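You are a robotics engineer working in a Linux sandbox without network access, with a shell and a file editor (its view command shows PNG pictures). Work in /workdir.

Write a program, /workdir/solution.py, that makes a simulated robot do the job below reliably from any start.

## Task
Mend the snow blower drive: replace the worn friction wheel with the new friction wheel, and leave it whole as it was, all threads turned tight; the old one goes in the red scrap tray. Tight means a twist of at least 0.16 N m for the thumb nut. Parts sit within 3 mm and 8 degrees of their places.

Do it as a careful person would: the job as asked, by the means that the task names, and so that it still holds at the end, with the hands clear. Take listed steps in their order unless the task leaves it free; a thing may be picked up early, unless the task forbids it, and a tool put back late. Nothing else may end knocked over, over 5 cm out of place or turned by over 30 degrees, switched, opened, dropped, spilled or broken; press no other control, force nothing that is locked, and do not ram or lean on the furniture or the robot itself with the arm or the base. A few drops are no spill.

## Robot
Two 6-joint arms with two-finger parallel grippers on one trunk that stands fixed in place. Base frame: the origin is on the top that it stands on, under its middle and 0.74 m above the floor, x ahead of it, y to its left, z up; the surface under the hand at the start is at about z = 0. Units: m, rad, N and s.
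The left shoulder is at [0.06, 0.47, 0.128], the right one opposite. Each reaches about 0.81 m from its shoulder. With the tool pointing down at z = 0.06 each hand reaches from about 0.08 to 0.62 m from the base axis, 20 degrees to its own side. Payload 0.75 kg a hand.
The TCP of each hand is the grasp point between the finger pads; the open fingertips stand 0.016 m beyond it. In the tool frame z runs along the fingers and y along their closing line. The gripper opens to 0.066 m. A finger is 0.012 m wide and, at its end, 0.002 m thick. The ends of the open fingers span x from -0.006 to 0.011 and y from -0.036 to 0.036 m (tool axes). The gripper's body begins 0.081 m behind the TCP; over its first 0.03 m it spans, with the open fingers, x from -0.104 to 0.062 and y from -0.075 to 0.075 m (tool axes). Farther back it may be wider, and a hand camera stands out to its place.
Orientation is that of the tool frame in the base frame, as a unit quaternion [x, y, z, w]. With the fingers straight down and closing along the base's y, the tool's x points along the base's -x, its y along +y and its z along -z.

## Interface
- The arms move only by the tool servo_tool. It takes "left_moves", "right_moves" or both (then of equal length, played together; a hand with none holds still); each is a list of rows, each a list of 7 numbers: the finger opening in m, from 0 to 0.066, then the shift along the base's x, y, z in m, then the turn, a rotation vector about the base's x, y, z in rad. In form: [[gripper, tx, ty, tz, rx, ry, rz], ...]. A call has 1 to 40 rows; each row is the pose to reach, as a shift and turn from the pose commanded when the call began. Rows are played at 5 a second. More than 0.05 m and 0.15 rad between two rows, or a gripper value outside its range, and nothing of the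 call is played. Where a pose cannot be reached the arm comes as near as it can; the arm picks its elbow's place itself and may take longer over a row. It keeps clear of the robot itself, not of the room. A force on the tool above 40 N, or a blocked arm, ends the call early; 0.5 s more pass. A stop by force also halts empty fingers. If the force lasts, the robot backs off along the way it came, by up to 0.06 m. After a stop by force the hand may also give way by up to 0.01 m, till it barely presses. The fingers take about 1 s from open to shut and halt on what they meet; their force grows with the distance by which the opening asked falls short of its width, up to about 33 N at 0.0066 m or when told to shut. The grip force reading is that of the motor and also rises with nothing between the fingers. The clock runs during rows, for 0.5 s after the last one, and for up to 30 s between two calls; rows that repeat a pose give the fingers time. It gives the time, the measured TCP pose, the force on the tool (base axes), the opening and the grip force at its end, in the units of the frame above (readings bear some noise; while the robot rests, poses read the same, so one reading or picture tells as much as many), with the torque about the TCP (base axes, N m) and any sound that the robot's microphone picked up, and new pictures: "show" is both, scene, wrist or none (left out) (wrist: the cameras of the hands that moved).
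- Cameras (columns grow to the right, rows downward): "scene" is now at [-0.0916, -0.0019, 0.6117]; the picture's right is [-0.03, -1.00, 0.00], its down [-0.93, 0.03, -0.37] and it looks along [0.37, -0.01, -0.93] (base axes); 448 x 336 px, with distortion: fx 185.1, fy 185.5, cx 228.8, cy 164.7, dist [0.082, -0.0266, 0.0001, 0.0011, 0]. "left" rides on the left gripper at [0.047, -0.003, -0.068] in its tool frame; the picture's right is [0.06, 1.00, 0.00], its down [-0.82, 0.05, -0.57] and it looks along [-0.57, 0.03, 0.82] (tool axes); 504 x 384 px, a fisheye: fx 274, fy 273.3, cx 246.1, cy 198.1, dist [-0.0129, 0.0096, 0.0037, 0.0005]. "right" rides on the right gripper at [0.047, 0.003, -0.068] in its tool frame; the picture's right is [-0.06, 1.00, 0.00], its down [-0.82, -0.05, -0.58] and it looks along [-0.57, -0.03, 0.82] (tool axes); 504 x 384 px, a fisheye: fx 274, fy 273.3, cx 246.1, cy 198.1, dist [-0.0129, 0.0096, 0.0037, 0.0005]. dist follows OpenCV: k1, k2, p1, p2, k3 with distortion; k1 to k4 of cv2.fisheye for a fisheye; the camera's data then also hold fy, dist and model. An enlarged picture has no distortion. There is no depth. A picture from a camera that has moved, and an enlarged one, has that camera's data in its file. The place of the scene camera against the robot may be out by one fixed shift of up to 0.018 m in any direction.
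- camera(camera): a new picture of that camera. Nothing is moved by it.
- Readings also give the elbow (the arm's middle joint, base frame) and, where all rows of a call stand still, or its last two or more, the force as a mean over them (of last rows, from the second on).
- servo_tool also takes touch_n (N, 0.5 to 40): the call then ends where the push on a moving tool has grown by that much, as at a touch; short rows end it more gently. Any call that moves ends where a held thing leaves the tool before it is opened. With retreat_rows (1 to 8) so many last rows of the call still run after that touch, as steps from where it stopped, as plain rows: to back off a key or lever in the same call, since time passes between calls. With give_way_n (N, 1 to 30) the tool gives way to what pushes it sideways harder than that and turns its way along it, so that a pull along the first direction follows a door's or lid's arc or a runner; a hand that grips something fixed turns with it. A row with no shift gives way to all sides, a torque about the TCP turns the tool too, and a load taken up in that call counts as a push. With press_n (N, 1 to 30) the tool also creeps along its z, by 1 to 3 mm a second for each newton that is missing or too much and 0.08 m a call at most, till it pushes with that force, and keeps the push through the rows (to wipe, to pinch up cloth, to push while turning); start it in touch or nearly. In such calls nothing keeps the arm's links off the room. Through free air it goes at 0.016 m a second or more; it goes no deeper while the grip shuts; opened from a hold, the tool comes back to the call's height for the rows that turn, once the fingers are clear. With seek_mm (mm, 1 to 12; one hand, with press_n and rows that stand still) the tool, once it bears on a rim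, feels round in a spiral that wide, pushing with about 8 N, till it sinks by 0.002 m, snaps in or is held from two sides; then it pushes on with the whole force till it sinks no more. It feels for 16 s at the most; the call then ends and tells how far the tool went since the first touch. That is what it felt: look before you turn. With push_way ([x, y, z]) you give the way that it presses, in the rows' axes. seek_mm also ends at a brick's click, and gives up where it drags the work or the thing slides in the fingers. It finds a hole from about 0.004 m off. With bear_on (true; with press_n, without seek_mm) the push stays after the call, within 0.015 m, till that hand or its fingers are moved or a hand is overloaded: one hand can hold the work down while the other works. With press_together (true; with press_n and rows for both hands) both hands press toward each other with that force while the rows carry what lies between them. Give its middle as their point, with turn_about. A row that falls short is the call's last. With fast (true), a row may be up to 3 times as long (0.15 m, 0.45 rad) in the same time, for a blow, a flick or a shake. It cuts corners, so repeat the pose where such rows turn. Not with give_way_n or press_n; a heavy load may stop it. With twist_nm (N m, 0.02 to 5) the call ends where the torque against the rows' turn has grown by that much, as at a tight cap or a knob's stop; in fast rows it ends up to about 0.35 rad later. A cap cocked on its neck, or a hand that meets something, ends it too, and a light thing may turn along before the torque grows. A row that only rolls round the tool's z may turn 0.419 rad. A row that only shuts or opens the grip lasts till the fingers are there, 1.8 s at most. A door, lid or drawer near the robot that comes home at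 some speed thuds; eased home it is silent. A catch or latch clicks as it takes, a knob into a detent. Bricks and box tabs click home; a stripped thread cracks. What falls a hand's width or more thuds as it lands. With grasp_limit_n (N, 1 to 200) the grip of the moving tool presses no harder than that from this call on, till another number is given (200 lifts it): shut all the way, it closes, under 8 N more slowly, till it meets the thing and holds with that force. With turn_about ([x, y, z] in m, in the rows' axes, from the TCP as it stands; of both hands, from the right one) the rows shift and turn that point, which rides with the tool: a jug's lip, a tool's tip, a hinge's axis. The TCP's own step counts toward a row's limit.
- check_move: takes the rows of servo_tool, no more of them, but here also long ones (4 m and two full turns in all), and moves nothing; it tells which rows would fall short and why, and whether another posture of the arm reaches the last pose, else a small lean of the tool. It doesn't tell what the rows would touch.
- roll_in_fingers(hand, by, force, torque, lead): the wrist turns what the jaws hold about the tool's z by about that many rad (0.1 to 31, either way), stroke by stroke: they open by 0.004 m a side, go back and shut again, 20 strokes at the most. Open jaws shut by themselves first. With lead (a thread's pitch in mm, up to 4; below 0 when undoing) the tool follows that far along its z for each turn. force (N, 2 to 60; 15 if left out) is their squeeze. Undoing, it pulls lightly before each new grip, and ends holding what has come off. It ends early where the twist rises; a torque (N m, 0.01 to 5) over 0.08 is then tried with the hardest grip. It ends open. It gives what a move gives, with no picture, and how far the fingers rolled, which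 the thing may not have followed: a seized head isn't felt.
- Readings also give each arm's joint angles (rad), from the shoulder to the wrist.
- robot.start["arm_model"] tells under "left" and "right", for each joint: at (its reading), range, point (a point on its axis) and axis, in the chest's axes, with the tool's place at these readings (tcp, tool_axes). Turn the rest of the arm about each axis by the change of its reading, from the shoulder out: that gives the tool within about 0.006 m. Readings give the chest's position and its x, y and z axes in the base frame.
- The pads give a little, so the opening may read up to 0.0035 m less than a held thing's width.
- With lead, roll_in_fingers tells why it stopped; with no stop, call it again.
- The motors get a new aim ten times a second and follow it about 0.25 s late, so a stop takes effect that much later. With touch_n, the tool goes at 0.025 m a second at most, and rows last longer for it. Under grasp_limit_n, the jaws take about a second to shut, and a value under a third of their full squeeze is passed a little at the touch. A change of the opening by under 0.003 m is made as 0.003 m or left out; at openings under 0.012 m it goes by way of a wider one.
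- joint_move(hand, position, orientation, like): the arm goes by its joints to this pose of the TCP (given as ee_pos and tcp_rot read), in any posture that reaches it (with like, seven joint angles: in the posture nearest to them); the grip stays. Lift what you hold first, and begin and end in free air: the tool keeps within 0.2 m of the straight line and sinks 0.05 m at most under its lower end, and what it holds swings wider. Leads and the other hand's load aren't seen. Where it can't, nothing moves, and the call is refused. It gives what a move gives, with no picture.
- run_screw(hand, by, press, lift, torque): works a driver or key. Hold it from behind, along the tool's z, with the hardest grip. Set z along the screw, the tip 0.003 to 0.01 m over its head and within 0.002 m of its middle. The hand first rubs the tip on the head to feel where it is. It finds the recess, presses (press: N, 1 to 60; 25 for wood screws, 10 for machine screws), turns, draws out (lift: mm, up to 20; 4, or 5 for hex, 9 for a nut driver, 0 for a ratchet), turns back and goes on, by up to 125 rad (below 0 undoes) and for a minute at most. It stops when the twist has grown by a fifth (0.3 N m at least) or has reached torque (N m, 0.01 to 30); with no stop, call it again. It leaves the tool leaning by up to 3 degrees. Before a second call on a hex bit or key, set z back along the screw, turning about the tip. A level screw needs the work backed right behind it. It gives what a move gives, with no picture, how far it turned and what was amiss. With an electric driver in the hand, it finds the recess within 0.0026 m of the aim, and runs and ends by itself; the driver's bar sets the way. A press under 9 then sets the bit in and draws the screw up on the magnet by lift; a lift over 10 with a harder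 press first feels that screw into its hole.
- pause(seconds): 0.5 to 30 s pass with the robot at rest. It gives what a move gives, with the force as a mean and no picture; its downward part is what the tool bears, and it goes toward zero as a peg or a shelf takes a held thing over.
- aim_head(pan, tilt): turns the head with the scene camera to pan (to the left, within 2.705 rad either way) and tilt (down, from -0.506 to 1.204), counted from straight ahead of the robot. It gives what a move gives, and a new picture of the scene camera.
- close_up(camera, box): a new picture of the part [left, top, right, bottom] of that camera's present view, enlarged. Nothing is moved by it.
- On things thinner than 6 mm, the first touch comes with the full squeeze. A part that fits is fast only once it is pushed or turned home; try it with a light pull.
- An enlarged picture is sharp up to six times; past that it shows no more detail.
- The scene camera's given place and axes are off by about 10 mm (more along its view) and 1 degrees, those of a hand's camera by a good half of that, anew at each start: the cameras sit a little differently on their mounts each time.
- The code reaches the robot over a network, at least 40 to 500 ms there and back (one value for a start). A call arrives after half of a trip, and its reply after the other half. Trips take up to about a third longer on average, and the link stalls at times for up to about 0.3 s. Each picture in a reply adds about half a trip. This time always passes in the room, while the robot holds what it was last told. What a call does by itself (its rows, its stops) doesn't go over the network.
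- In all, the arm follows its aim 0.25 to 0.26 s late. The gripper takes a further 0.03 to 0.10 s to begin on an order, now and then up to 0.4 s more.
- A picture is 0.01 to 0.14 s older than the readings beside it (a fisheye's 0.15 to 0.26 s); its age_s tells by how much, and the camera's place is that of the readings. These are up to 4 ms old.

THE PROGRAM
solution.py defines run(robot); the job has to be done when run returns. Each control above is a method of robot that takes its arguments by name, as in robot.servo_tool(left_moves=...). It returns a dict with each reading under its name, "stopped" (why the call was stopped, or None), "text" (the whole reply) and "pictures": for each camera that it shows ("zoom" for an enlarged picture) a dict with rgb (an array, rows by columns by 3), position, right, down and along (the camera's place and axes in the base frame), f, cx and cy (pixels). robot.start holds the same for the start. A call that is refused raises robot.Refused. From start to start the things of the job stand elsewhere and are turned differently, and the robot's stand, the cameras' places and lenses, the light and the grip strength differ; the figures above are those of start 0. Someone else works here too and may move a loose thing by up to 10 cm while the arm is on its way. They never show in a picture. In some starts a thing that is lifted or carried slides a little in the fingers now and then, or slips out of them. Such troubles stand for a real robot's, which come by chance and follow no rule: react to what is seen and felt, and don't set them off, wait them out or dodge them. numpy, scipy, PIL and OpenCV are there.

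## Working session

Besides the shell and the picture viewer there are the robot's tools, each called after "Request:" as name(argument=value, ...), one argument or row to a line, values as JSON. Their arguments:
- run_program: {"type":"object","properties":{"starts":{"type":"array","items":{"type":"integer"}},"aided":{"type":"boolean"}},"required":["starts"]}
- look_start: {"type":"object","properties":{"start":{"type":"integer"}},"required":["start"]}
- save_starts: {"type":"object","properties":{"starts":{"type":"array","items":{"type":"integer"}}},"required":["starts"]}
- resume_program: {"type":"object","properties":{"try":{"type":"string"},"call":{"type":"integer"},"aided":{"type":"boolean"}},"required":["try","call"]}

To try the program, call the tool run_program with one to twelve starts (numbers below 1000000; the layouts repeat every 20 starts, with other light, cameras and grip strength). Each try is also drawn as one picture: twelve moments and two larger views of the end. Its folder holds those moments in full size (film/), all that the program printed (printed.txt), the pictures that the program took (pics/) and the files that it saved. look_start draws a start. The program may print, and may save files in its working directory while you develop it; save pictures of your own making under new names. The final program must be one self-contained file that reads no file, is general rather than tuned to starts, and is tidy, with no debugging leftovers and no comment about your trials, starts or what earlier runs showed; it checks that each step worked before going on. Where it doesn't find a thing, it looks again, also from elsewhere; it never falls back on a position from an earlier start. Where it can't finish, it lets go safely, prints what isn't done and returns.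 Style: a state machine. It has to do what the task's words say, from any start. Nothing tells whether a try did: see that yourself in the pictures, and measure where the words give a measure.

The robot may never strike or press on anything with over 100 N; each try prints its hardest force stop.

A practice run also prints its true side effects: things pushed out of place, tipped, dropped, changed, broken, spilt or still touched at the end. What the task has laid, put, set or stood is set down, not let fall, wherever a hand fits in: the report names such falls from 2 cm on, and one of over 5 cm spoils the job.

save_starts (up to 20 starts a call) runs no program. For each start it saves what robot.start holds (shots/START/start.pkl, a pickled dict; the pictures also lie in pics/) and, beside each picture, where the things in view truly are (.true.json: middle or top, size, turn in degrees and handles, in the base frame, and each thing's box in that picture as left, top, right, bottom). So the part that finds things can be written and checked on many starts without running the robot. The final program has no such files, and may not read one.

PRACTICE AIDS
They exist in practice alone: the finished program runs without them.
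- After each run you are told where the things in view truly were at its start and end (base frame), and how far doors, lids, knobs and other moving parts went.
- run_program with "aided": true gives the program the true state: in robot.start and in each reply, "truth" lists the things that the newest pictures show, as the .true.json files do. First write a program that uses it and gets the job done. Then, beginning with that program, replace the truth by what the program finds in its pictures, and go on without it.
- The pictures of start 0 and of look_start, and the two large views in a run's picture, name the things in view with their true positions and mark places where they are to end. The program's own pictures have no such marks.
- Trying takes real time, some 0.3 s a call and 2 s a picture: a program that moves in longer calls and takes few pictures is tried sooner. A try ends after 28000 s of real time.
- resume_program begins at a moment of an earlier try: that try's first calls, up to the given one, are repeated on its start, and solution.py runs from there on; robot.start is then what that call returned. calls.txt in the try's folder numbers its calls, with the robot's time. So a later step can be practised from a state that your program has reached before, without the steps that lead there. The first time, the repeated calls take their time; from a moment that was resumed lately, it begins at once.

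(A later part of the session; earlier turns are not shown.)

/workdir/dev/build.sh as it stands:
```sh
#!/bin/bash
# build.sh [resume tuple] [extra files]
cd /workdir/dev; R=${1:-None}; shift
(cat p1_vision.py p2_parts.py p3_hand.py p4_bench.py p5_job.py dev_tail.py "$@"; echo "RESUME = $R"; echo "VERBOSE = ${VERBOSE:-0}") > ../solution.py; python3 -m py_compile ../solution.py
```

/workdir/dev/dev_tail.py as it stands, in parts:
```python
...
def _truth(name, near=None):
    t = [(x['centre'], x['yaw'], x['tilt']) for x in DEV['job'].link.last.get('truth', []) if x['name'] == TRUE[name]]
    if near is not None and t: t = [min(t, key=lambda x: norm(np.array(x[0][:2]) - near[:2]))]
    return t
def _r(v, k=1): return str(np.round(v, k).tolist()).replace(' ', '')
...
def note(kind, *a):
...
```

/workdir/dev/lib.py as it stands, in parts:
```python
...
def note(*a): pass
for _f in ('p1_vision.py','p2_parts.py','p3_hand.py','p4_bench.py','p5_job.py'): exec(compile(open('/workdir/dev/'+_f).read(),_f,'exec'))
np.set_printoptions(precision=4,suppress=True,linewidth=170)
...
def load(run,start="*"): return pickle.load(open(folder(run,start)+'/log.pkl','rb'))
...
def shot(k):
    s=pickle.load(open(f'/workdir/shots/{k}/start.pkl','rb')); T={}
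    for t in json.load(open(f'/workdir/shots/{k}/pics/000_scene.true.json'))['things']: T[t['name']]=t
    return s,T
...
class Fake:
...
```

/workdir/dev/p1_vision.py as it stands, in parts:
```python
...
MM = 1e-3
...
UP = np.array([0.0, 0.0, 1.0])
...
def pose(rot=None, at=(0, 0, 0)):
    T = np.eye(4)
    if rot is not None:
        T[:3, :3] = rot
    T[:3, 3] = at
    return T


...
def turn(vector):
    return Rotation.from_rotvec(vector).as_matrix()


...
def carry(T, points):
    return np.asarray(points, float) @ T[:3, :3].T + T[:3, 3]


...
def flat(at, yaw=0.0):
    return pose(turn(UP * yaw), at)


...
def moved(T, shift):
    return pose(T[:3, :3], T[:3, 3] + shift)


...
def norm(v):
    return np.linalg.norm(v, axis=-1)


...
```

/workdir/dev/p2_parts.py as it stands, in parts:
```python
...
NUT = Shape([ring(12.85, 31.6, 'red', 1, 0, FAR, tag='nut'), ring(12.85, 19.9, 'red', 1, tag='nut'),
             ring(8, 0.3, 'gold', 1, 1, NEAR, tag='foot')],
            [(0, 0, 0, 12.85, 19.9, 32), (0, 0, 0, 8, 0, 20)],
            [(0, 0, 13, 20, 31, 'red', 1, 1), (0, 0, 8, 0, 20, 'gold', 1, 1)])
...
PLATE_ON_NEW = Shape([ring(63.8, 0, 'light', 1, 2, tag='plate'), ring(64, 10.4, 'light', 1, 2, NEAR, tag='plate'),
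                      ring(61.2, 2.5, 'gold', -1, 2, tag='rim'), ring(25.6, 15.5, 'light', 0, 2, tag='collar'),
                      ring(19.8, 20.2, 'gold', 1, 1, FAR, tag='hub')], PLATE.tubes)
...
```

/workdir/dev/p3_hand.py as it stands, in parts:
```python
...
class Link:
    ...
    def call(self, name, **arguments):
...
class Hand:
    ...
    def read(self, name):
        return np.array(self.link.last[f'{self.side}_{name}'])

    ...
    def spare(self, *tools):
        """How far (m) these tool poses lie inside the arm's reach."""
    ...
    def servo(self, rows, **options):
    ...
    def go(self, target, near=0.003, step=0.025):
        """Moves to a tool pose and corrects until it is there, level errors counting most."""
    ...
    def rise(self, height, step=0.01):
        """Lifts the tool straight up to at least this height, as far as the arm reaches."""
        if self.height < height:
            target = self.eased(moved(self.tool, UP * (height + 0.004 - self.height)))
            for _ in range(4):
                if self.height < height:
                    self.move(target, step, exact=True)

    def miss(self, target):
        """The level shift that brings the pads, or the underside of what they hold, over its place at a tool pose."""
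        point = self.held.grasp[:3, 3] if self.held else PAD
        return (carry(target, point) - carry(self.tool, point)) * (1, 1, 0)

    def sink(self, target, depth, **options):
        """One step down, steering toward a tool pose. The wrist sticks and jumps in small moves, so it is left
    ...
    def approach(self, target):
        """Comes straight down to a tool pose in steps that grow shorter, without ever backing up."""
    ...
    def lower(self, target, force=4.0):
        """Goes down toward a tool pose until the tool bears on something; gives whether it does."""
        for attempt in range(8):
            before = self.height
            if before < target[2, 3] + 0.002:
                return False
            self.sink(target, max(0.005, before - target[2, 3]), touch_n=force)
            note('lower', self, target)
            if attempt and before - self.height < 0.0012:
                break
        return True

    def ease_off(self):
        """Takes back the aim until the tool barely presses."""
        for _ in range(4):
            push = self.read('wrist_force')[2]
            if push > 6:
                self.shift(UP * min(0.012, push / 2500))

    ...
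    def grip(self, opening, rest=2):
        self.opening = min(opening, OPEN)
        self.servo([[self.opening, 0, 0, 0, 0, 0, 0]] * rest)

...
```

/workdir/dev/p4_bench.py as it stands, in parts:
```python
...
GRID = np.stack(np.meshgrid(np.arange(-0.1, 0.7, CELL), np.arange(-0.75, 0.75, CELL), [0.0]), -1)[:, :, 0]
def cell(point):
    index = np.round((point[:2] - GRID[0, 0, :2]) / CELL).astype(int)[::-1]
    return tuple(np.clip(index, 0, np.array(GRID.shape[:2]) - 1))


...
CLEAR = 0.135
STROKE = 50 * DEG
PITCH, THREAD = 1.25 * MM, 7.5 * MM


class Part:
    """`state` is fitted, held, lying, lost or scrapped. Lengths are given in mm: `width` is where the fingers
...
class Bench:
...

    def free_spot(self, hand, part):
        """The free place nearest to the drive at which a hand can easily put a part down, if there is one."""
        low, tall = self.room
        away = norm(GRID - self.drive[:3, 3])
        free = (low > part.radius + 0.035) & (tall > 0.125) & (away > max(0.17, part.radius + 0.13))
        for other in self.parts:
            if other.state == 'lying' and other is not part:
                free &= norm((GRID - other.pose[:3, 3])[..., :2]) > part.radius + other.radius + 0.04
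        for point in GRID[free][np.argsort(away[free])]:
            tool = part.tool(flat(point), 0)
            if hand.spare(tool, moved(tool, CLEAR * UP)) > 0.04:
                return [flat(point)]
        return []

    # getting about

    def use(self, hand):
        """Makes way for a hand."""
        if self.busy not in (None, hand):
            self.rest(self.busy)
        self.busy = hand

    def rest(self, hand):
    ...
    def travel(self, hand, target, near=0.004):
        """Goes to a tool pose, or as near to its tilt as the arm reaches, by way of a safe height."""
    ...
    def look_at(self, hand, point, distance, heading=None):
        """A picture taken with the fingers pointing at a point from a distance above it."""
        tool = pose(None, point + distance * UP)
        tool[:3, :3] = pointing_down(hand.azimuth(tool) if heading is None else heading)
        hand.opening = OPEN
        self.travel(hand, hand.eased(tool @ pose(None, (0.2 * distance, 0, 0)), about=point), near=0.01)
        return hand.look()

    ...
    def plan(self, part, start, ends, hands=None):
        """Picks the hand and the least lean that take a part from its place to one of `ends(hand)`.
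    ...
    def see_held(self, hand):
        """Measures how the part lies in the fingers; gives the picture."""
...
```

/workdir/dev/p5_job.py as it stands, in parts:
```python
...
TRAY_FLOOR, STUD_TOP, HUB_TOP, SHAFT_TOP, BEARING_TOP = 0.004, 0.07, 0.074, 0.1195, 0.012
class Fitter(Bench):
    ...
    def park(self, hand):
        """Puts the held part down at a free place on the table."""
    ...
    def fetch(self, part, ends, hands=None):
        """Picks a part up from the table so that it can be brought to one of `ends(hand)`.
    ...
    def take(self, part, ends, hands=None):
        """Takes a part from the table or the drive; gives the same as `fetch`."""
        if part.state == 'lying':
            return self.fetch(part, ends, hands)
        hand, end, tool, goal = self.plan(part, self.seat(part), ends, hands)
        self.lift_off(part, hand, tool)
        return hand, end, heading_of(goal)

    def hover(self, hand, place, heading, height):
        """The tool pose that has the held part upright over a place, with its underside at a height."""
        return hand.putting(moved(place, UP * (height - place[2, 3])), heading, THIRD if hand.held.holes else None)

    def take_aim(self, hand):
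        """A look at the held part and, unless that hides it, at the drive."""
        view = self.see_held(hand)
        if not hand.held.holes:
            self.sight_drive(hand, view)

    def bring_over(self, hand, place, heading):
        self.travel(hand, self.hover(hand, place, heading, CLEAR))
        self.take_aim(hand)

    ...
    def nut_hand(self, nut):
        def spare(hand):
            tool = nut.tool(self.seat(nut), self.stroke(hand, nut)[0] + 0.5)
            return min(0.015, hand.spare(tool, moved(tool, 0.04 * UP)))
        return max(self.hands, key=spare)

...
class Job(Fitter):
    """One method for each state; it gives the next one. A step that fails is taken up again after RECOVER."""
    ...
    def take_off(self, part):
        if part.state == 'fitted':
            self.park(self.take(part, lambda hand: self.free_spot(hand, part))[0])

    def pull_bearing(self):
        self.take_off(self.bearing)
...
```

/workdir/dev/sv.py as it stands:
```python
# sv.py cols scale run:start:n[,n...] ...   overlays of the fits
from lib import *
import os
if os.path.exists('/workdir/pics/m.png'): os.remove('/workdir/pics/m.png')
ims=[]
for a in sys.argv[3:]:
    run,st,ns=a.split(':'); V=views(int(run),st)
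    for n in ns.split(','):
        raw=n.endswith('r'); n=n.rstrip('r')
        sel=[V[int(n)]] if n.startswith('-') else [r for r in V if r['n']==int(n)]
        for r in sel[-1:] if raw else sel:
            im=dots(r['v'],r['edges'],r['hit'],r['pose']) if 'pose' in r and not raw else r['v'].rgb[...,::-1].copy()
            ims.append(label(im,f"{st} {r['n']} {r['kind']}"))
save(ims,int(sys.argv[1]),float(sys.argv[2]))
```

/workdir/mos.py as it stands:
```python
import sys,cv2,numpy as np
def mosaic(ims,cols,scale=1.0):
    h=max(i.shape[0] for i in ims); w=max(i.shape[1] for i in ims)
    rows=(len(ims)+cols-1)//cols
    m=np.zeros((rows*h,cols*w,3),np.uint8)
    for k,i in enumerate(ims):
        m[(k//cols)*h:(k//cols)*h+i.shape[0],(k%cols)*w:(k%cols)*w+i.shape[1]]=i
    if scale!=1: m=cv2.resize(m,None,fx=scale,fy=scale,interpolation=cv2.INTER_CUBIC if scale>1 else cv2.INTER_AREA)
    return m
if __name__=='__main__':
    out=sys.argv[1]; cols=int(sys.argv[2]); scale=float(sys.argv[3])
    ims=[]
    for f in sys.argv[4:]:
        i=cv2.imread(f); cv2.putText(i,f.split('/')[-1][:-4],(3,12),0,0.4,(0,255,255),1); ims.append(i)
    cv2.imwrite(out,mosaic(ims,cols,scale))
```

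View /workdir/pics/m.png

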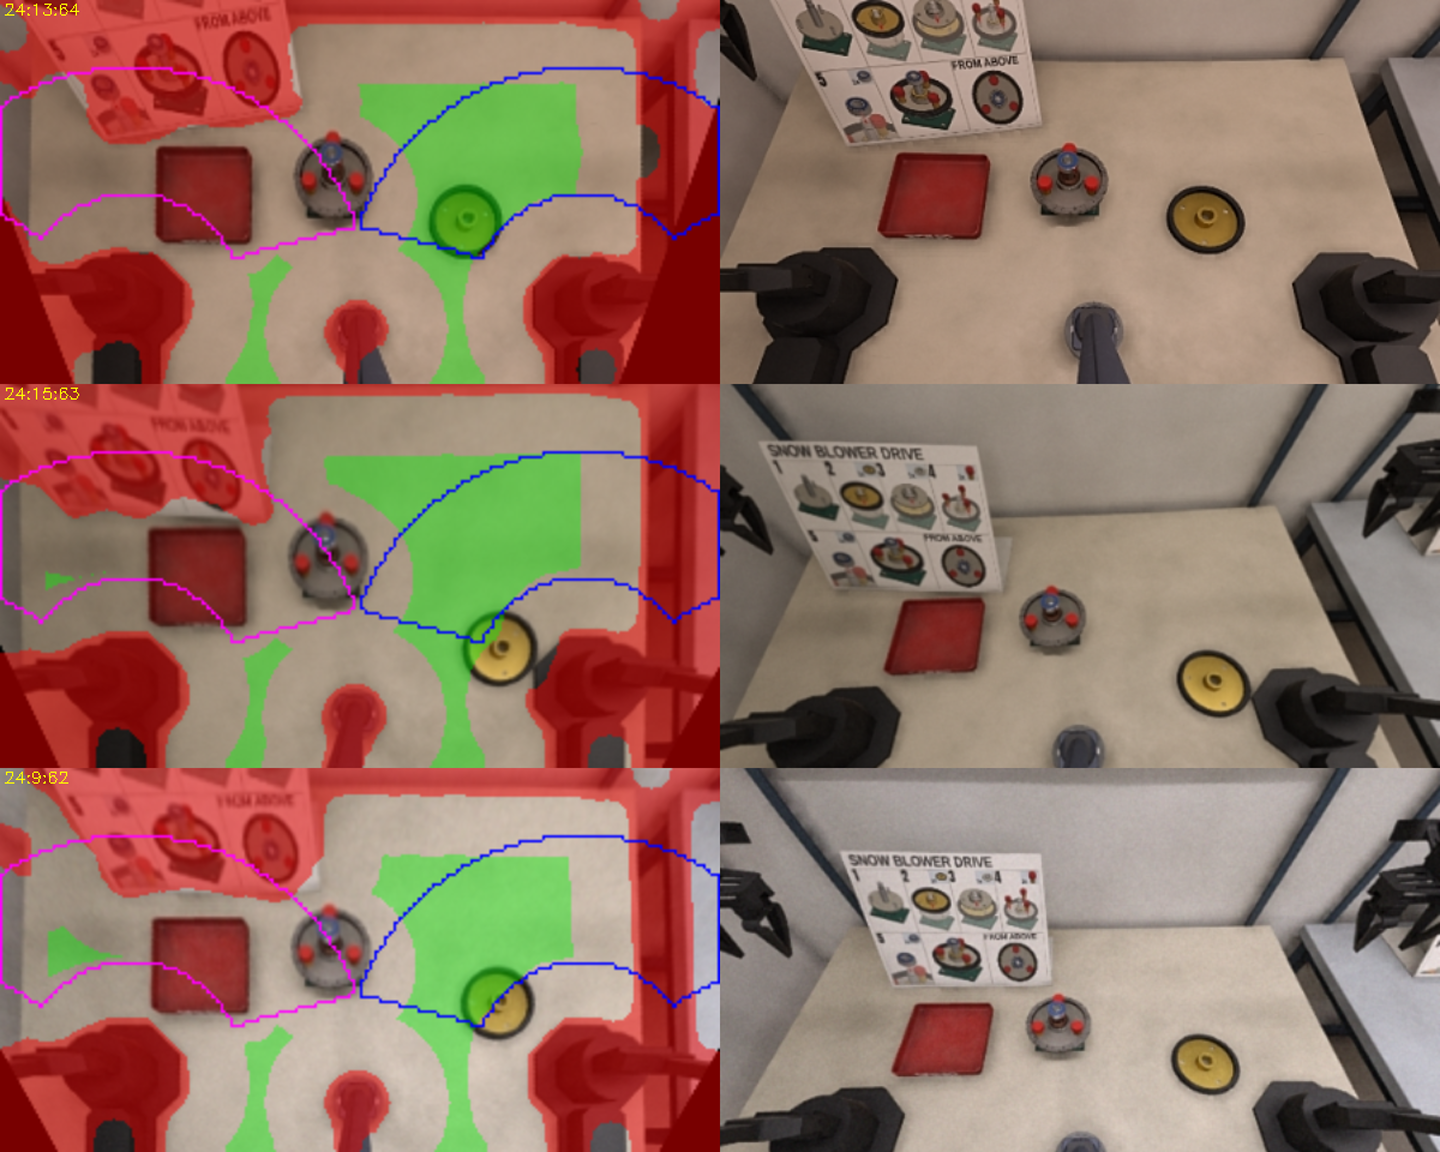

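```bash
cd /workdir/dev; sed -i "s/ring(61.2, 2.5, 'gold', -1, 2, tag='rim')/ring(61.4, 2.9, 'gold', -1, 2, tag='rim')/" p2_parts.py; awk '$1>=515 && $1<=545' ../runs/024_start11/notes.txt | cut -c1-170
cat > x6.py <<'E'

def twirl(hand, angles, depth):
    tool = hand.reading; centre = carry(tool, hand.held.grasp[:3, 3]) - tool[:3, 3]; axis = (tool @ hand.held.grasp)[:3, 2]
    rows = [[hand.opening, *(centre - turn(axis * a) @ centre - depth * UP), *(axis * a)] for a in angles]
    hand.servo(rows + rows[-1:])
def wobble(hand, radius, depth):
    rows = [[hand.opening, 0, 0, -depth, 0, 0, 0]] * 2
    for k in range(1, 17):
        r = radius * min(1, k / 8); rows.append([hand.opening, r * np.cos(k * np.pi / 4), r * np.sin(k * np.pi / 4), -depth, 0, 0, 0])
    hand.servo(rows + rows[:2])
def experiment(job):
    nut = job.nuts[0]; nut.raised = THREAD
    hand, seat, heading = job.fetch(nut, lambda hand: [job.seat(nut)])
    job.bring_over(hand, seat, heading); rim = STUD_TOP
    for size in (0.0008, 0.0016):
      for k in range(4):
        for mode in ('twirl', 'wobble'):
            shift = size * np.array([np.cos(k * np.pi / 2), np.sin(k * np.pi / 2), 0]); aimed = moved(seat, shift)
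            hand.go(job.hover(hand, aimed, heading, rim + 0.02)); hand.approach(job.hover(hand, aimed, heading, rim + 0.012))
            job.take_aim(hand); hand.approach(job.hover(hand, aimed, heading, rim + 0.003))
            target = job.hover(hand, aimed, heading, 0.06); hand.lower(target)
            out = [mode, _r(shift[:2] * 1e3), 'miss', _r(-hand.miss(job.hover(hand, seat, heading, 0.06))[:2] * 1e3), '%.1f' % (hand.underside * 1e3), _truth('thumb nut', hand.tool[:3, 3])]
            if hand.underside > 0.0665:
                if mode == 'twirl': twirl(hand, np.arange(0, 9) * 0.06, 0.004)
                else: wobble(hand, 0.003, 0.004)
                out += ['-> %.1f' % (hand.underside * 1e3), _r(hand.read('wrist_force'), 0), _truth('thumb nut', hand.tool[:3, 3])]
                hand.lower(moved(hand.tool, -0.008 * UP))
                out += ['-> %.1f' % (hand.underside * 1e3), _truth('thumb nut', hand.tool[:3, 3])[0][2]]
            note('X', *out)
            hand.rise(job.hover(hand, aimed, heading, rim + 0.012)[2, 3]); job.see_held(hand)
E
./build.sh "(24,11,498)" x6.py
```

```text
517 held r 1.00 foot:0.75 nut:1.00 x[-0.0,-0.0,0.2,0.0,0.3,-0.0] pad[0.1,-0.1,-1.7] axis[-1.4,0.0]
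517 drive r 1.00 collar:0.86 plate:0.99 shaft:1.00 stud:0.73 tyre:1.00 x[0.5,-0.5,-0.1,-0.1,0.0,0.0] err[-1.8,0.8,-1.8,-1.0,-0.3,-1.0] z166 hd49
522 held r 1.00 foot:0.67 nut:1.00 x[-0.1,-0.0,0.0,-0.1,0.4,0.0] pad[-0.1,-0.1,-1.6] axis[-1.8,-0.1]
522 drive r 1.00 collar:0.85 plate:0.98 shaft:0.96 stud:0.86 tyre:1.00 x[-0.5,-0.8,-0.2,-0.1,0.1,-0.4] err[-2.3,1.4,-1.7,-1.0,-0.3,-1.0] z116 hd50
525 lower [-0.0,0.4] [8.8,0.2,0.2,0.4] u68.3 F[-1.0,-1.9,0.0] T[-0.01,-0.02,0.03] w25.5 row 5 (right hand): TOUCH 
526 lower [-0.1,0.5] [8.8,0.3,0.1,0.4] u68.3 F[-0.7,-1.0,-0.5] T[0.05,-0.05,-0.01] w25.5 row 3 (right hand): TOUCH 
527 lower [-1.1,-1.0] [8.9,0.2,0.2,0.4] u68.4 F[-1.2,-5.0,-0.9] T[-0.02,-0.06,-0.04] w25.5 row 4 (right hand): TOUCH 
528 lower [-0.2,0.5] [8.8,0.6,0.1,0.3] u68.3 F[-1.5,-0.5,0.9] T[-0.04,0.01,-0.02] w25.5 row 4 (right hand): TOUCH 
528 feel underside 68.3 rim 70.0 floor 63.5 [0.0,0.0] 0.0 [([0.29, 0.0, 0.085], 91.0, 2)]
530 held r 1.00 foot:0.67 nut:1.00 x[-0.1,0.0,0.1,-0.1,0.2,0.0] pad[-0.1,-0.1,-1.6] axis[-2.0,-0.1]
535 held r 1.00 foot:0.67 nut:1.00 x[-0.0,-0.0,0.1,-0.0,-0.1,0.0] pad[-0.1,-0.1,-1.5] axis[-1.9,-0.1]
535 drive r 1.00 collar:0.91 plate:0.96 shaft:0.88 stud:0.91 tyre:1.00 x[0.0,-0.1,-0.1,-0.1,0.0,-0.0] err[-1.8,2.2,-1.5,-0.9,-0.5,-0.7] z115 hd50
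541 lower [0.6,-1.7] [10.3,0.9,-0.6,-0.0] u69.8 F[-1.5,-1.6,-0.9] T[0.0,-0.02,0.03] w25.5 row 4 (right hand): TOUCH 
542 lower [1.9,0.9] [10.6,1.6,-0.9,-0.0] u70.1 F[-0.2,-0.6,0.3] T[0.0,-0.04,0.01] w25.5 row 4 (right hand): TOUCH 
543 lower [1.1,-0.3] [10.6,1.8,-1.0,-0.0] u70.1 F[-1.6,-2.4,-0.5] T[0.02,-0.04,0.01] w25.5 row 4 (right hand): TOUCH 
544 lower [2.4,2.1] [10.7,2.5,-1.2,0.0] u70.2 F[-1.0,-1.8,0.5] T[0.0,-0.03,0.01] w25.5 row 4 (right hand): TOUCH 
544 feel underside 70.2 rim 70.0 floor 63.5 [1.2,0.0] 0.0 [([0.293, 0.001, 0.087], 91.0, 4)]
```

Request:
resume_program(
  try="024_start11",
  call=498,
  aided=true,
)

```text
start 11: the program ran to its end; ended at 1250 s after 311 calls; force stops 0; side effects: fw nut0 is still touched; picture: runs/025_start11/film.png
truly, at the start (base frame, m): new friction wheel middle [0.218, -0.355, 0.012], turned -75.0 degrees; clamp plate middle [0.24, 0.0, 0.061], turned -90.0 degrees; thumb nut middle [0.29, 0.0, 0.073], turned -90.0 degrees; thumb nut middle [0.215, 0.043, 0.073], turned -90.0 degrees; thumb nut middle [0.215, -0.043, 0.073], turned -90.0 degrees; ball bearing middle [0.24, 0.0, 0.111], turned -90.0 degrees; worn friction wheel middle [0.24, 0.0, 0.062], turned -90.0 degrees; scrap top [0.23, 0.27, 0.004], turned -90.0 degrees; red scrap tray middle [0.23, 0.27, 0.013], turned -90.0 degrees; leaflet middle [0.503, 0.316, 0.133], turned -89.0 degrees
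truly, at the end (base frame, m): new friction wheel middle [0.24, 0.0, 0.062], turned -89.0 degrees; clamp plate middle [0.239, -0.001, 0.061], turned -90.0 degrees; thumb nut middle [0.294, 0.008, 0.101], turned 68.0 degrees; thumb nut middle [0.269, -0.186, 0.017], turned 40.0 degrees; thumb nut middle [0.395, -0.097, 0.017], turned -125.0 degrees; ball bearing middle [0.332, -0.142, 0.006], turned -110.0 degrees; worn friction wheel middle [0.23, 0.268, 0.016], turned -91.0 degrees; scrap top [0.23, 0.27, 0.004], turned -90.0 degrees; red scrap tray middle [0.23, 0.27, 0.013], turned -90.0 degrees; leaflet middle [0.503, 0.316, 0.133], turned -89.0 degrees
wall 158
```

```bash
cd /workdir/runs; grep " X " 025_start11/notes.txt | cut -c1-220
```

```text
530 X twirl [0.8,0.0] miss [0.3,0.0] 70.2 [([0.291, -0.001, 0.087], 91.0, 2)] -> 67.9 [-2.0,-2.0,-0.0] [([0.289, -0.001, 0.084], 118.0, 2)] -> 63.9 0
549 X wobble [0.8,0.0] miss [0.3,0.4] 68.9 [([0.29, 0.001, 0.086], 91.0, 2)] -> 64.5 [-1.0,-2.0,-2.0] [([0.29, 0.0, 0.081], 91.0, 0)] -> 63.8 0
569 X twirl [0.0,0.8] miss [0.4,2.9] 70.2 [([0.291, 0.003, 0.087], 91.0, 3)] -> 70.2 [1.0,2.0,3.0] [([0.288, 0.003, 0.087], 118.0, 3)] -> 70.2 3
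589 X wobble [0.0,0.8] miss [-0.3,-0.1] 69.0 [([0.29, 0.0, 0.085], 91.0, 2)] -> 63.8 [1.0,3.0,-1.0] [([0.29, 0.0, 0.08], 91.0, 0)] -> 63.9 0
605 X twirl [-0.8,0.0] miss [-0.0,1.0] 63.9 [([0.29, 0.0, 0.08], 90.0, 0)]
621 X wobble [-0.8,0.0] miss [0.1,0.5] 63.7 [([0.29, 0.0, 0.08], 90.0, 0)]
639 X twirl [-0.0,-0.8] miss [-0.2,0.1] 68.8 [([0.291, 0.0, 0.085], 91.0, 2)] -> 67.9 [-1.0,-1.0,0.0] [([0.289, 0.0, 0.084], 118.0, 2)] -> 64.0 0
655 X wobble [-0.0,-0.8] miss [0.5,0.3] 63.7 [([0.29, 0.0, 0.08], 89.0, 0)]
671 X twirl [1.6,0.0] miss [-0.6,0.3] 64.1 [([0.29, 0.0, 0.08], 89.0, 0)]
691 X wobble [1.6,0.0] miss [1.6,-0.1] 69.1 [([0.291, -0.001, 0.086], 88.0, 1)] -> 64.7 [-0.0,1.0,-2.0] [([0.29, -0.001, 0.081], 88.0, 0)] -> 64.2 0
710 X twirl [0.0,1.6] miss [-0.6,-0.2] 65.7 [([0.29, 0.0, 0.082], 87.0, 0)]
729 X wobble [0.0,1.6] miss [0.9,2.7] 70.6 [([0.291, 0.003, 0.087], 88.0, 4)] -> 70.8 [0.0,-1.0,3.0] [([0.292, 0.004, 0.087], 88.0, 4)] -> 71.2 5
746 X twirl [-1.6,0.0] miss [-1.1,-0.4] 68.6 [([0.289, 0.0, 0.085], 88.0, 1)] -> 67.5 [1.0,0.0,-1.0] [([0.289, -0.001, 0.083], 115.0, 1)] -> 64.7 0
768 X wobble [-1.6,0.0] miss [-1.3,0.0] 68.1 [([0.289, 0.0, 0.085], 87.0, 1)] -> 65.8 [-0.0,-3.0,4.0] [([0.291, 0.0, 0.082], 86.0, 1)] -> 65.8 2
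787 X twirl [-0.0,-1.6] miss [0.2,-1.0] 67.9 [([0.29, -0.001, 0.084], 86.0, 3)] -> 65.0 [0.0,-1.0,-1.0] [([0.29, 0.0, 0.08], 96.0, 0)] -> 65.0 0
807 X wobble [-0.0,-1.6] miss [1.7,1.4] 73.0 [([0.294, 0.003, 0.087], 68.0, 3)] -> 72.9 [-1.0,-2.0,1.0] [([0.294, 0.004, 0.087], 68.0, 3)] -> 72.6 1
```

```bash
cd /workdir/dev; python3 - <<'E'
from lib import *
for run,st,name in ((24,16,'thumb nut'),(24,7,'clamp plate'),(22,8,'worn friction wheel'),(15,0,'worn friction wheel'),(7,'*','ball bearing')):
    L=load(run,st)
    for i,(nm,args,o) in enumerate(L):
        if 'left the tool' in o.get('text',''):
            print(run,st,i,o['stopped'][:40])
            for n2,a2,o2 in L[i-4:i+3]:
                s='left' if 'left' in o['stopped'][:35] else 'right'
                p=o2.get(s+'_ee_pos'); T=[(x['centre'],x['yaw'],x['tilt']) for x in o2.get('truth',[]) if x['name']==name]
                if p and T: T=min(T,key=lambda t:norm(np.array(t[0][:2])-p[:2]))
                m=a2.get(s+'_moves',[])
                print('    ',n2,o2.get('time'),p,o2.get(s+'_width'),len(m),np.round(m[-1][1:4],3) if len(m) else '',o2.get('heard'),T)
print(shot(0)[0]['arm_model']['right']['range'])
E
```

```text
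24 16 720 stopped in row 6 (right hand): the held 
     servo_tool 1471.7 [0.3655, -0.2057, 0.0357] 0.0431 4 [-0.002  0.003 -0.002] None ([0.362, -0.203, 0.017], -134.0, 0)
     servo_tool 1473.4 [0.364, -0.2063, 0.0334] 0.0254 2 [0. 0. 0.] None ([0.363, -0.204, 0.017], -134.0, 0)
     servo_tool 1475.4 [0.3658, -0.2043, 0.0657] 0.0254 5 [0.005 0.005 0.045] None ([0.365, -0.201, 0.049], -134.0, 0)
     camera None None None 0  None [([0.24, -0.05, 0.073], 117.0, 0), ([0.165, -0.007, 0.073], -48.0, 0), ([0.365, -0.201, 0.049], -134.0, 0)]
     servo_tool 1477.9 [0.3711, -0.1991, 0.1223] 0.0 12 [0.003 0.003 0.11 ] None ([0.368, -0.198, 0.017], -131.0, 1)
     servo_tool 1479.8 [0.3716, -0.1993, 0.1226] 0.0437 2 [0. 0. 0.] None ([0.368, -0.198, 0.017], -131.0, 0)
     servo_tool 1481.8 [0.3711, -0.1998, 0.1504] 0.0437 5 [-0.     0.     0.036] None ([0.368, -0.198, 0.017], -131.0, 0)
24 7 328 stopped in row 6 (right hand): the held 
     servo_tool 629.6 [0.2891, 0.0049, 0.078] 0.0661 4 [-0.     0.    -0.002] None ([0.29, 0.0, 0.061], -90.0, 0)
     servo_tool 631.4 [0.289, 0.0056, 0.0779] 0.0515 2 [0. 0. 0.] None ([0.29, -0.001, 0.061], -90.0, 0)
     servo_tool 633.3 [0.2893, 0.0041, 0.0977] 0.0515 6 [0.002 0.003 0.043] None ([0.29, -0.002, 0.081], -90.0, 1)
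     servo_tool 635.0 [0.2901, 0.0061, 0.1073] 0.0515 5 [-0.     0.001  0.009] None ([0.291, 0.0, 0.09], -90.0, 0)
     servo_tool 636.8 [0.2923, 0.0105, 0.1483] 0.0 11 [0.001 0.002 0.061] None ([0.29, -0.001, 0.061], -90.0, 0)
     servo_tool 638.7 [0.2921, 0.0104, 0.1486] 0.0661 2 [0. 0. 0.] None ([0.29, -0.001, 0.061], -90.0, 0)
     servo_tool 640.4 [0.2919, 0.0097, 0.1595] 0.0661 5 [0.    0.    0.009] None ([0.29, -0.001, 0.061], -90.0, 0)
22 8 365 stopped in row 12 (left hand): the held 
     servo_tool 700.9 [0.1895, -0.0573, 0.0802] 0.0571 4 [-0.001  0.    -0.003] None ([0.19, -0.05, 0.062], -90.0, 0)
     servo_tool 702.4 [0.1874, -0.0561, 0.0752] 0.0571 4 [-0.001  0.001 -0.002] None ([0.19, -0.05, 0.062], -90.0, 0)
     servo_tool 704.0 [0.1874, -0.056, 0.0724] 0.0396 2 [0. 0. 0.] None ([0.19, -0.049, 0.062], -90.0, 0)
     servo_tool 705.9 [0.1875, -0.0566, 0.0991] 0.0396 6 [ 0.001 -0.003  0.033] None ([0.189, -0.049, 0.089], -90.0, 1)
     servo_tool 709.4 [0.1874, -0.0615, 0.179] 0.0 12 [ 0.001 -0.002  0.067] None ([0.19, -0.051, 0.062], -90.0, 0)
     servo_tool 711.3 [0.1878, -0.0631, 0.1788] 0.0568 2 [0. 0. 0.] None ([0.19, -0.051, 0.062], -90.0, 0)
     servo_tool 713.6 [0.1863, -0.0463, 0.1734] 0.0657 8 [0.001 0.018 0.001] None ([0.19, -0.051, 0.062], -90.0, 0)
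15 0 329 stopped in row 6 (left hand): the held t
     servo_tool 708.9 [0.2871, -0.1006, 0.0715] 0.0571 5 [0.002 0.001 0.007] None ([0.29, -0.101, 0.062], -90.0, 0)
     servo_tool 710.9 [0.2857, -0.0974, 0.0703] 0.0571 5 [0.    0.001 0.002] None ([0.29, -0.101, 0.062], -90.0, 0)
     servo_tool 712.8 [0.2867, -0.0991, 0.0725] 0.0571 5 [ 0.002 -0.001  0.002] None ([0.29, -0.101, 0.062], -90.0, 0)
     servo_tool 714.5 [0.2878, -0.0993, 0.0728] 0.0396 2 [0. 0. 0.] None ([0.29, -0.101, 0.062], -90.0, 0)
     servo_tool 716.9 [0.2888, -0.1022, 0.0986] 0.0207 6 [ 0.    -0.003  0.034] None ([0.289, -0.1, 0.062], -90.0, 0)
7 * 15 stopped in row 6 (right hand): the held 
     camera None None None 0  None [([0.29, -0.1, 0.111], -90.0, 0)]
     servo_tool 16.8 [0.289, -0.0992, 0.1222] 0.0661 5 [-0.001 -0.001 -0.033] None ([0.29, -0.1, 0.111], -90.0, 0)
     servo_tool 18.5 [0.2895, -0.099, 0.1218] 0.0389 2 [0. 0. 0.] None ([0.29, -0.1, 0.111], -90.0, 0)
     servo_tool 20.6 [0.2872, -0.1016, 0.1422] 0.0389 6 [ 0.    -0.     0.035] pop ([0.288, -0.103, 0.132], -90.0, 2)
     servo_tool 23.2 [0.3539, -0.2344, 0.1587] 0.0 8 [ 0.081 -0.17   0.009] None ([0.384, -0.288, 0.006], -100.0, 0)
     servo_tool 25.3 [0.3683, -0.2698, 0.0363] 0.0 6 [ 0.014 -0.037 -0.128] None ([0.384, -0.288, 0.006], -100.0, 0)
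     servo_tool 27.4 [0.3671, -0.2704, 0.0214] 0.0 10 [-0.    -0.002 -0.035] None ([0.384, -0.288, 0.006], -99.0, 0)
[[-3.05433, 3.05433], [-1.81514, 1.22173], [0.0, 0.0], [0.03491, 3.10669], [-3.05433, 3.05433], [-1.8326, 2.19911], [-3.05433, 3.05433]]
```

```bash
cd /workdir/runs; for f in 024_start*; do echo -n "$f: "; grep " held " $f/notes.txt | sed 's/.*x\[//; s/\].*//' | awk -F, '{m=sqrt($1*$1+$3*$3); t=$5<0?-$5:$5; if(m>2.5||t>3) printf "(%s) ", $0}'; echo; done; grep -h " press " 024_start*/notes.txt | cut -c1-100 | awk '{print $4,$7,$8}' | tr '\n' ';'; echo; for f in 024_start*; do echo -n "$f: "; grep -B1 "twist .* left 0 .* w3[45]" $f/notes.txt | grep twist | awk '{printf "%s ", $3; for(i=1;i<=NF;i++) if($i ~ /\],$/) printf "(%s) ", $(i+1)}'; echo; done
```

```text
024_start1: (-3.0,-0.3,-1.2,0.1,0.2,-0.0) (-1.1,-0.1,-7.3,-0.4,0.8,0.0) 
024_start10: 
024_start11: (1.4,-0.1,-5.3,-0.3,2.5,0.0) 
024_start12: (0.5,0.0,3.4,-0.1,1.1,0.0) (0.6,-0.2,2.9,-0.1,-3.2,1.0) (0.4,-0.1,7.0,-0.0,0.2,0.3) 
024_start13: 
024_start14: 
024_start15: (1.1,0.1,-2.4,0.1,1.4,-0.0) 
024_start16: (0.0,0.2,5.0,0.2,0.3,1.3) (0.2,0.3,6.0,0.5,-0.2,0.1) 
024_start4: (0.1,-0.2,-2.5,0.0,1.4,0.0) 
024_start6: 
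024_start7: (3.3,0.4,-9.6,0.3,2.2,-0.1) (0.9,-0.2,3.0,0.1,-0.1,-0.0) 
024_start9: (1.5,0.1,-4.9,0.5,2.1,-0.0) 
F[-3.1,6.5,20.9] [([0.29, 0.0,;F[-4.0,9.9,28.0] ['heard: snap'];F[-2.2,6.2,19.6] [([0.24, 0.0,;F[-3.8,8.1,27.4] ['heard: snap'];F[-2.1,-7.6,20.2] [([0.24, 0.0,;F[-3.1,-10.3,27.5] [([0.24, 0.0,;F[-4.6,-13.4,31.2] ['heard: snap'];F[-3.5,-3.7,20.0] [([0.34, -0.05,;F[-4.4,-5.7,27.0] ['heard: snap'];F[-3.6,-6.5,21.0] [([0.29, -0.05,;F[-4.1,-8.8,27.6] ['heard: snap'];F[-2.3,-8.0,21.6] [([0.19, -0.05,;F[-3.7,-9.4,26.3] ['heard: snap'];F[-2.2,7.9,19.3] [([0.24, 0.0,;F[-4.4,10.4,27.5] [([0.24, 0.0,;F[-5.2,13.2,31.9] ['heard: snap'];F[-2.9,7.6,20.2] [([0.24, 0.0,;F[-3.9,10.1,26.4] ['heard: snap'];F[-3.0,6.8,20.3] [([0.29, 0.0,;F[-2.8,9.1,27.4] [([0.29, 0.0,;F[-5.0,9.9,31.7] ['heard: snap'];F[-4.0,7.3,21.4] [([0.29, 0.05,;F[-4.4,9.3,25.8] ['heard: snap'];
024_start1: 0.45 (-39.0,) 0.08 (-39.0,) 0.44 (-98.0,) 0.09 (-98.0,) 0.52 (-99.0,) 0.06 (-99.0,) 
024_start10: 0.41 (-169.0,) 0.02 (-169.0,) 0.59 (-111.0,) -0.01 (-111.0,) 0.54 (-116.0,) -0.01 (-116.0,) 
024_start11: 0.54 (91.0,) 0.04 (91.0,) 0.62 (-11.0,) 0.05 (-11.0,) 0.51 (-122.0,) 0.02 (-122.0,) 
024_start12: 0.41 (-97.0,) 0.00 (-97.0,) 0.50 (-179.0,) 0.01 (-179.0,) 0.53 (-127.0,) -0.02 (-127.0,) 
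024_start13: 
024_start14: 0.43 (-118.0,) 0.04 (-118.0,) 0.52 (-174.0,) 0.02 (-174.0,) 0.60 (-128.0,) 0.05 (-128.0,) 
024_start15: 
024_start16: 0.56 (117.0,) 0.04 (117.0,) 0.51 (-48.0,) 0.02 (-48.0,) 0.44 (-117.0,) 0.05 (-117.0,) 
024_start4: 0.44 (-113.0,) 0.04 (-113.0,) 0.61 (-133.0,) -0.01 (-132.0,) 0.55 (-102.0,) 0.02 (-101.0,) 
024_start6: 0.54 (-131.0,) 0.04 (-131.0,) 0.46 (28.0,) -0.00 (29.0,) 0.49 (-104.0,) 0.02 (-104.0,) 
024_start7: 0.52 (-54.0,) 0.00 (-54.0,) 0.47 (-96.0,) 0.03 (-96.0,) 0.49 (-99.0,) 0.00 (-99.0,) 
024_start9: 0.58 (-52.0,) 0.05 (-52.0,) 0.50 (-114.0,) 0.01 (-114.0,) 0.56 (-108.0,) 0.05 (-108.0,) 
```

```bash
cd /workdir/dev; python3 - <<'E'
s=open('p4_bench.py').read()
a=s.index("    def free_spot("); b=s.index("    # getting about")
s=s[:a]+'''    def free_spot(self, hand, part, margins=MARGINS):
        """The free place nearest to the drive at which a hand can put a part down, if there is one."""
        low, tall = self.room
        away = norm(GRID - self.drive[:3, 3])
        for to_low, to_tall, to_limit in margins:
            free = (low > part.radius + to_low) & (tall > to_tall) & (away > max(0.17, part.radius + 0.13))
            for other in self.parts:
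                if other.state == 'lying' and other is not part:
                    free &= norm((GRID - other.pose[:3, 3])[..., :2]) > part.radius + other.radius + to_low + 0.005
            for point in GRID[free][np.argsort(away[free])]:
                tool = part.tool(flat(point), 0)
                if hand.spare(tool, moved(tool, CLEAR * UP)) > to_limit:
                    return [flat(point)]
        return []

'''+s[b:]
s=s.replace("PITCH, THREAD = 1.25 * MM, 7.5 * MM\n","PITCH, THREAD = 1.25 * MM, 7.5 * MM\n# Room round a parked part, from ample to scant: to low things, to tall things and to the limit of the arm's reach.\nMARGINS = ((0.035, 0.125, 0.04), (0.03, 0.1, 0.025), (0.025, 0.08, 0.01))\n")
open('p4_bench.py','w').write(s)
s=open('p5_job.py').read()
s=s.replace("""        if part.state == 'fitted':
            self.park(self.take(part, lambda hand: self.free_spot(hand, part))[0])
""","""        if part.state == 'fitted':
            ample = any(self.free_spot(hand, part, MARGINS[:1]) for hand in self.hands)
            self.park(self.take(part, lambda hand: self.free_spot(hand, part, MARGINS[:1] if ample else MARGINS))[0])
""")
s=s.replace("""            hand.lower(target)
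            if hand.underside > floor + 0.0015 and not hand.held.holes:
                hand.lower(target, 8.0)
""","""            hand.lower(target)
            for _ in range(2):
                if hand.underside > floor + 0.003:
                    hand.wobble()
                    hand.lower(target)
""")
open('p5_job.py','w').write(s)
s=open('p3_hand.py').read()
s=s.replace("self.sink(target, max(0.005, before - target[2, 3]), touch_n=force)","self.sink(self.tool if attempt else target, max(0.005, before - target[2, 3]), touch_n=force)")
s=s.replace("""    def ease_off(self):""","""    def wobble(self):
        \"\"\"Bears down lightly and feels round in a small spiral, so that what is held slides off a chamfer.\"\"\"
        down = [self.opening, 0, 0, -0.004, 0, 0, 0]
        spiral = [0.003 * min(1, k / 8) * np.exp(1j * k * np.pi / 4) for k in range(1, 17)]
        self.servo([down] * 2 + [[self.opening, at.real, at.imag, *down[3:]] for at in spiral] + [down] * 2)
        note('wobble', self.underside)

    def ease_off(self):""")
open('p3_hand.py','w').write(s)
E
cat > t11.py <<'E'
from lib import *
for f in sorted(glob.glob('/workdir/runs/02[24]_start*'),key=lambda f:int(f.split('start')[1])):
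    n=sorted(int(x.split('_')[-1][:-4]) for x in glob.glob(f+'/state_*.pkl'))[1]
    S=pickle.load(open(f'{f}/state_{n}.pkl','rb')); j=Job(Fake(S['last']))
    j.room,j.drive,j.tray=S['job']['room'],S['job']['drive'],S['job']['tray']; j.new.pose=S['parts'][6]['pose']
    out=[]
    for p in [j.bearing,*j.nuts,j.plate]:
        if p in j.nuts: h=j.nut_hand(p); end=(j.free_spot(h,p) or [None])[0]
        else:
            ample=any(j.free_spot(h,p,MARGINS[:1]) for h in j.hands)
            h,end,_,_=j.plan(p,j.seat(p),lambda h:j.free_spot(h,p,MARGINS[:1] if ample else MARGINS))
        if end is None: out.append('NONE'); continue
        p.state,p.pose='lying',end; out.append(f"{h.side[0]}({end[0,3]:.2f},{end[1,3]:.2f}) t{j.room[1][cell(end[:3,3])]*100:.0f}")
    extra=0
    while extra<6:
        q=Part('x',NUT,'nut',14,25,26,(0,0,0)); e=j.free_spot(j.hands[1],q)
        if not e: break
        q.state,q.pose='lying',e[0]; j.parts.append(q); extra+=1
    print(f.split('_')[-1],j.drive[:2,3].round(2),*out,'left extra',extra)
E
python3 t11.py
```

```text
start0 [ 0.29 -0.1 ] r(0.23,-0.26) t15 r(0.34,-0.26) t22 r(0.40,-0.23) t16 r(0.28,-0.31) t16 r(0.52,-0.25) t14 left extra 6
start1 [0.29 0.  ] r(0.31,-0.16) t19 l(0.32,0.43) t13 l(0.37,0.47) t13 r(0.39,-0.16) t13 r(0.37,-0.27) t23 left extra 6
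start1 [0.29 0.  ] r(0.31,-0.16) t19 l(0.32,0.43) t13 l(0.37,0.47) t13 r(0.39,-0.16) t13 r(0.37,-0.27) t23 left extra 6
start2 [ 0.29 -0.05] r(0.21,-0.20) t18 r(0.29,-0.22) t21 r(0.24,-0.27) t15 r(0.30,-0.29) t18 r(0.35,-0.40) t18 left extra 6
start3 [ 0.34 -0.1 ] r(0.30,-0.26) t19 r(0.43,-0.24) t20 r(0.38,-0.28) t24 r(0.23,-0.27) t13 r(0.53,-0.30) t23 left extra 6
start4 [0.24 0.  ] r(0.34,-0.14) t14 r(0.25,-0.17) t22 r(0.31,-0.21) t21 r(0.41,-0.17) t13 r(0.39,-0.29) t24 left extra 6
start5 [0.29 0.05] l(0.33,0.47) t13 l(0.35,0.54) t14 l(0.41,0.58) t13 r(0.34,-0.11) t24 r(0.45,-0.15) t20 left extra 6
start6 [ 0.24 -0.  ] r(0.34,-0.14) t19 r(0.42,-0.12) t16 r(0.33,-0.21) t26 r(0.40,-0.19) t22 r(0.33,-0.33) t18 left extra 5
start7 [0.29 0.01] r(0.32,-0.16) t26 l(0.30,0.52) t13 l(0.35,0.57) t13 r(0.21,-0.14) t19 r(0.44,-0.14) t18 left extra 6
start8 [ 0.19 -0.05] r(0.18,-0.22) t15 r(0.24,-0.26) t14 r(0.29,-0.30) t16 r(0.36,-0.31) t20 r(0.31,-0.42) t13 left extra 1
start9 [0.29 0.05] l(0.31,0.50) t13 l(0.30,0.57) t13 l(0.36,0.61) t13 r(0.33,-0.11) t26 r(0.44,-0.14) t20 left extra 6
start10 [ 0.24 -0.  ] r(0.26,-0.17) t24 r(0.39,-0.09) t16 r(0.34,-0.14) t22 r(0.41,-0.16) t22 r(0.34,-0.26) t22 left extra 5
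start11 [0.24 0.  ] r(0.33,-0.14) t26 r(0.20,-0.16) t20 r(0.27,-0.18) t24 r(0.40,-0.11) t22 r(0.38,-0.25) t25 left extra 5
start12 [ 0.35 -0.05] r(0.40,-0.21) t20 r(0.47,-0.19) t14 r(0.35,-0.27) t22 r(0.46,-0.26) t20 r(0.41,-0.37) t23 left extra 6
start13 [0.29 0.05] r(0.36,-0.10) t25 l(0.17,0.17) t16 l(0.29,0.48) t11 r(0.43,-0.14) t22 r(0.41,-0.25) t24 left extra 5
start14 [ 0.29 -0.05] r(0.39,-0.19) t15 r(0.18,-0.18) t20 r(0.46,-0.20) t13 r(0.41,-0.26) t20 r(0.52,-0.30) t16 left extra 6
start15 [0.29 0.06] l(0.31,0.53) t13 l(0.30,0.61) t13 l(0.17,0.18) t17 r(0.33,-0.11) t28 r(0.21,-0.11) t17 left extra 4
start16 [ 0.19 -0.05] r(0.29,-0.19) t25 r(0.35,-0.13) t20 r(0.24,-0.24) t18 r(0.37,-0.20) t21 r(0.33,-0.31) t20 left extra 1
```

```bash
cd /workdir/dev; cat > x7.py <<'E'

def experiment(job):
    rng = np.random.default_rng(SEED)
    for part in job.nuts + [job.bearing]:
        part.raised = THREAD if part in job.nuts else 0
        hand, seat, heading = job.fetch(part, lambda hand: [job.seat(part)])
        off = rng.normal(0, 0.002, 3) * (1, 1, 0); h = rng.uniform(0.08, 0.135) if part in job.nuts else rng.uniform(0.125, 0.14)
        job.travel(hand, job.hover(hand, moved(seat, off), heading, CLEAR)); hand.go(job.hover(hand, moved(seat, off), heading, h))
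        hand.held, part.state = None, 'lost'; hand.link.heard = ''
        hand.grip(0.05, 6); hand.rise(0.17); hand.link.call('pause', seconds=3)
        v = job.look_at(hand, job.drive[:3, 3] + 0.05 * UP, 0.14)
        note('see', hand, v, None, part)
        note('X', part.name, _r(off * 1e3), round(h, 3), hand.link.heard, _truth(part.name))
E
echo "SEED=1" > seed.py; ./build.sh "(24,4,492)" x7.py seed.py
```

```text
(no output)
```

Request:
resume_program(
  try="024_start4",
  call=492,
  aided=true,
)

```text
start 4: the program ran to its end; ended at 1185 s after 107 calls; force stops 0; side effects: none; picture: runs/026_start4/film.png
truly, at the start (base frame, m): new friction wheel middle [0.192, -0.284, 0.012], turned -155.0 degrees; clamp plate middle [0.24, 0.0, 0.061], turned -90.0 degrees; thumb nut middle [0.29, 0.0, 0.073], turned -90.0 degrees; thumb nut middle [0.215, 0.043, 0.073], turned -90.0 degrees; thumb nut middle [0.215, -0.043, 0.073], turned -90.0 degrees; ball bearing middle [0.24, 0.0, 0.111], turned -90.0 degrees; worn friction wheel middle [0.24, 0.0, 0.062], turned -90.0 degrees; scrap top [0.23, 0.27, 0.004], turned -90.0 degrees; leaflet middle [0.463, 0.149, 0.133], turned -88.0 degrees; red scrap tray middle [0.23, 0.27, 0.013], turned -90.0 degrees
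truly, at the end (base frame, m): new friction wheel middle [0.24, -0.001, 0.062], turned -91.0 degrees; clamp plate middle [0.24, -0.001, 0.061], turned -91.0 degrees; thumb nut middle [0.156, 0.148, 0.012], turned 82.0 degrees; thumb nut middle [0.214, 0.05, 0.08], turned -133.0 degrees; thumb nut middle [0.215, -0.043, 0.08], turned -102.0 degrees; ball bearing middle [0.241, 0.002, 0.12], turned -90.0 degrees; worn friction wheel middle [0.231, 0.271, 0.016], turned -119.0 degrees; scrap top [0.23, 0.27, 0.004], turned -90.0 degrees; leaflet middle [0.464, 0.149, 0.133], turned -88.0 degrees; red scrap tray middle [0.23, 0.27, 0.013], turned -90.0 degrees
wall 64
```

```bash
cd /workdir/dev; grep " X " ../runs/026_start4/notes.txt | cut -c1-250; python3 sv.py 2 1.3 26:4:-1
```

```text
519 X thumb nut [0.7,1.6,0.0] 0.132 thud [([0.156, 0.148, 0.012], 82.0, 77), ([0.291, 0.487, 0.017], -26.0, 0), ([0.306, -0.215, 0.017], -120.0, 0)]
547 X thumb nut [1.8,0.9,-0.0] 0.103  [([0.156, 0.148, 0.012], 82.0, 77), ([0.214, 0.05, 0.08], -133.0, 27), ([0.306, -0.215, 0.017], -120.0, 0)]
575 X thumb nut [0.7,0.6,0.0] 0.11  [([0.156, 0.148, 0.012], 82.0, 77), ([0.214, 0.05, 0.08], -133.0, 27), ([0.215, -0.043, 0.08], -102.0, 0)]
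599 X bearing [-1.5,-0.3,-0.0] 0.132  [([0.241, 0.002, 0.12], -90.0, 22)]
```

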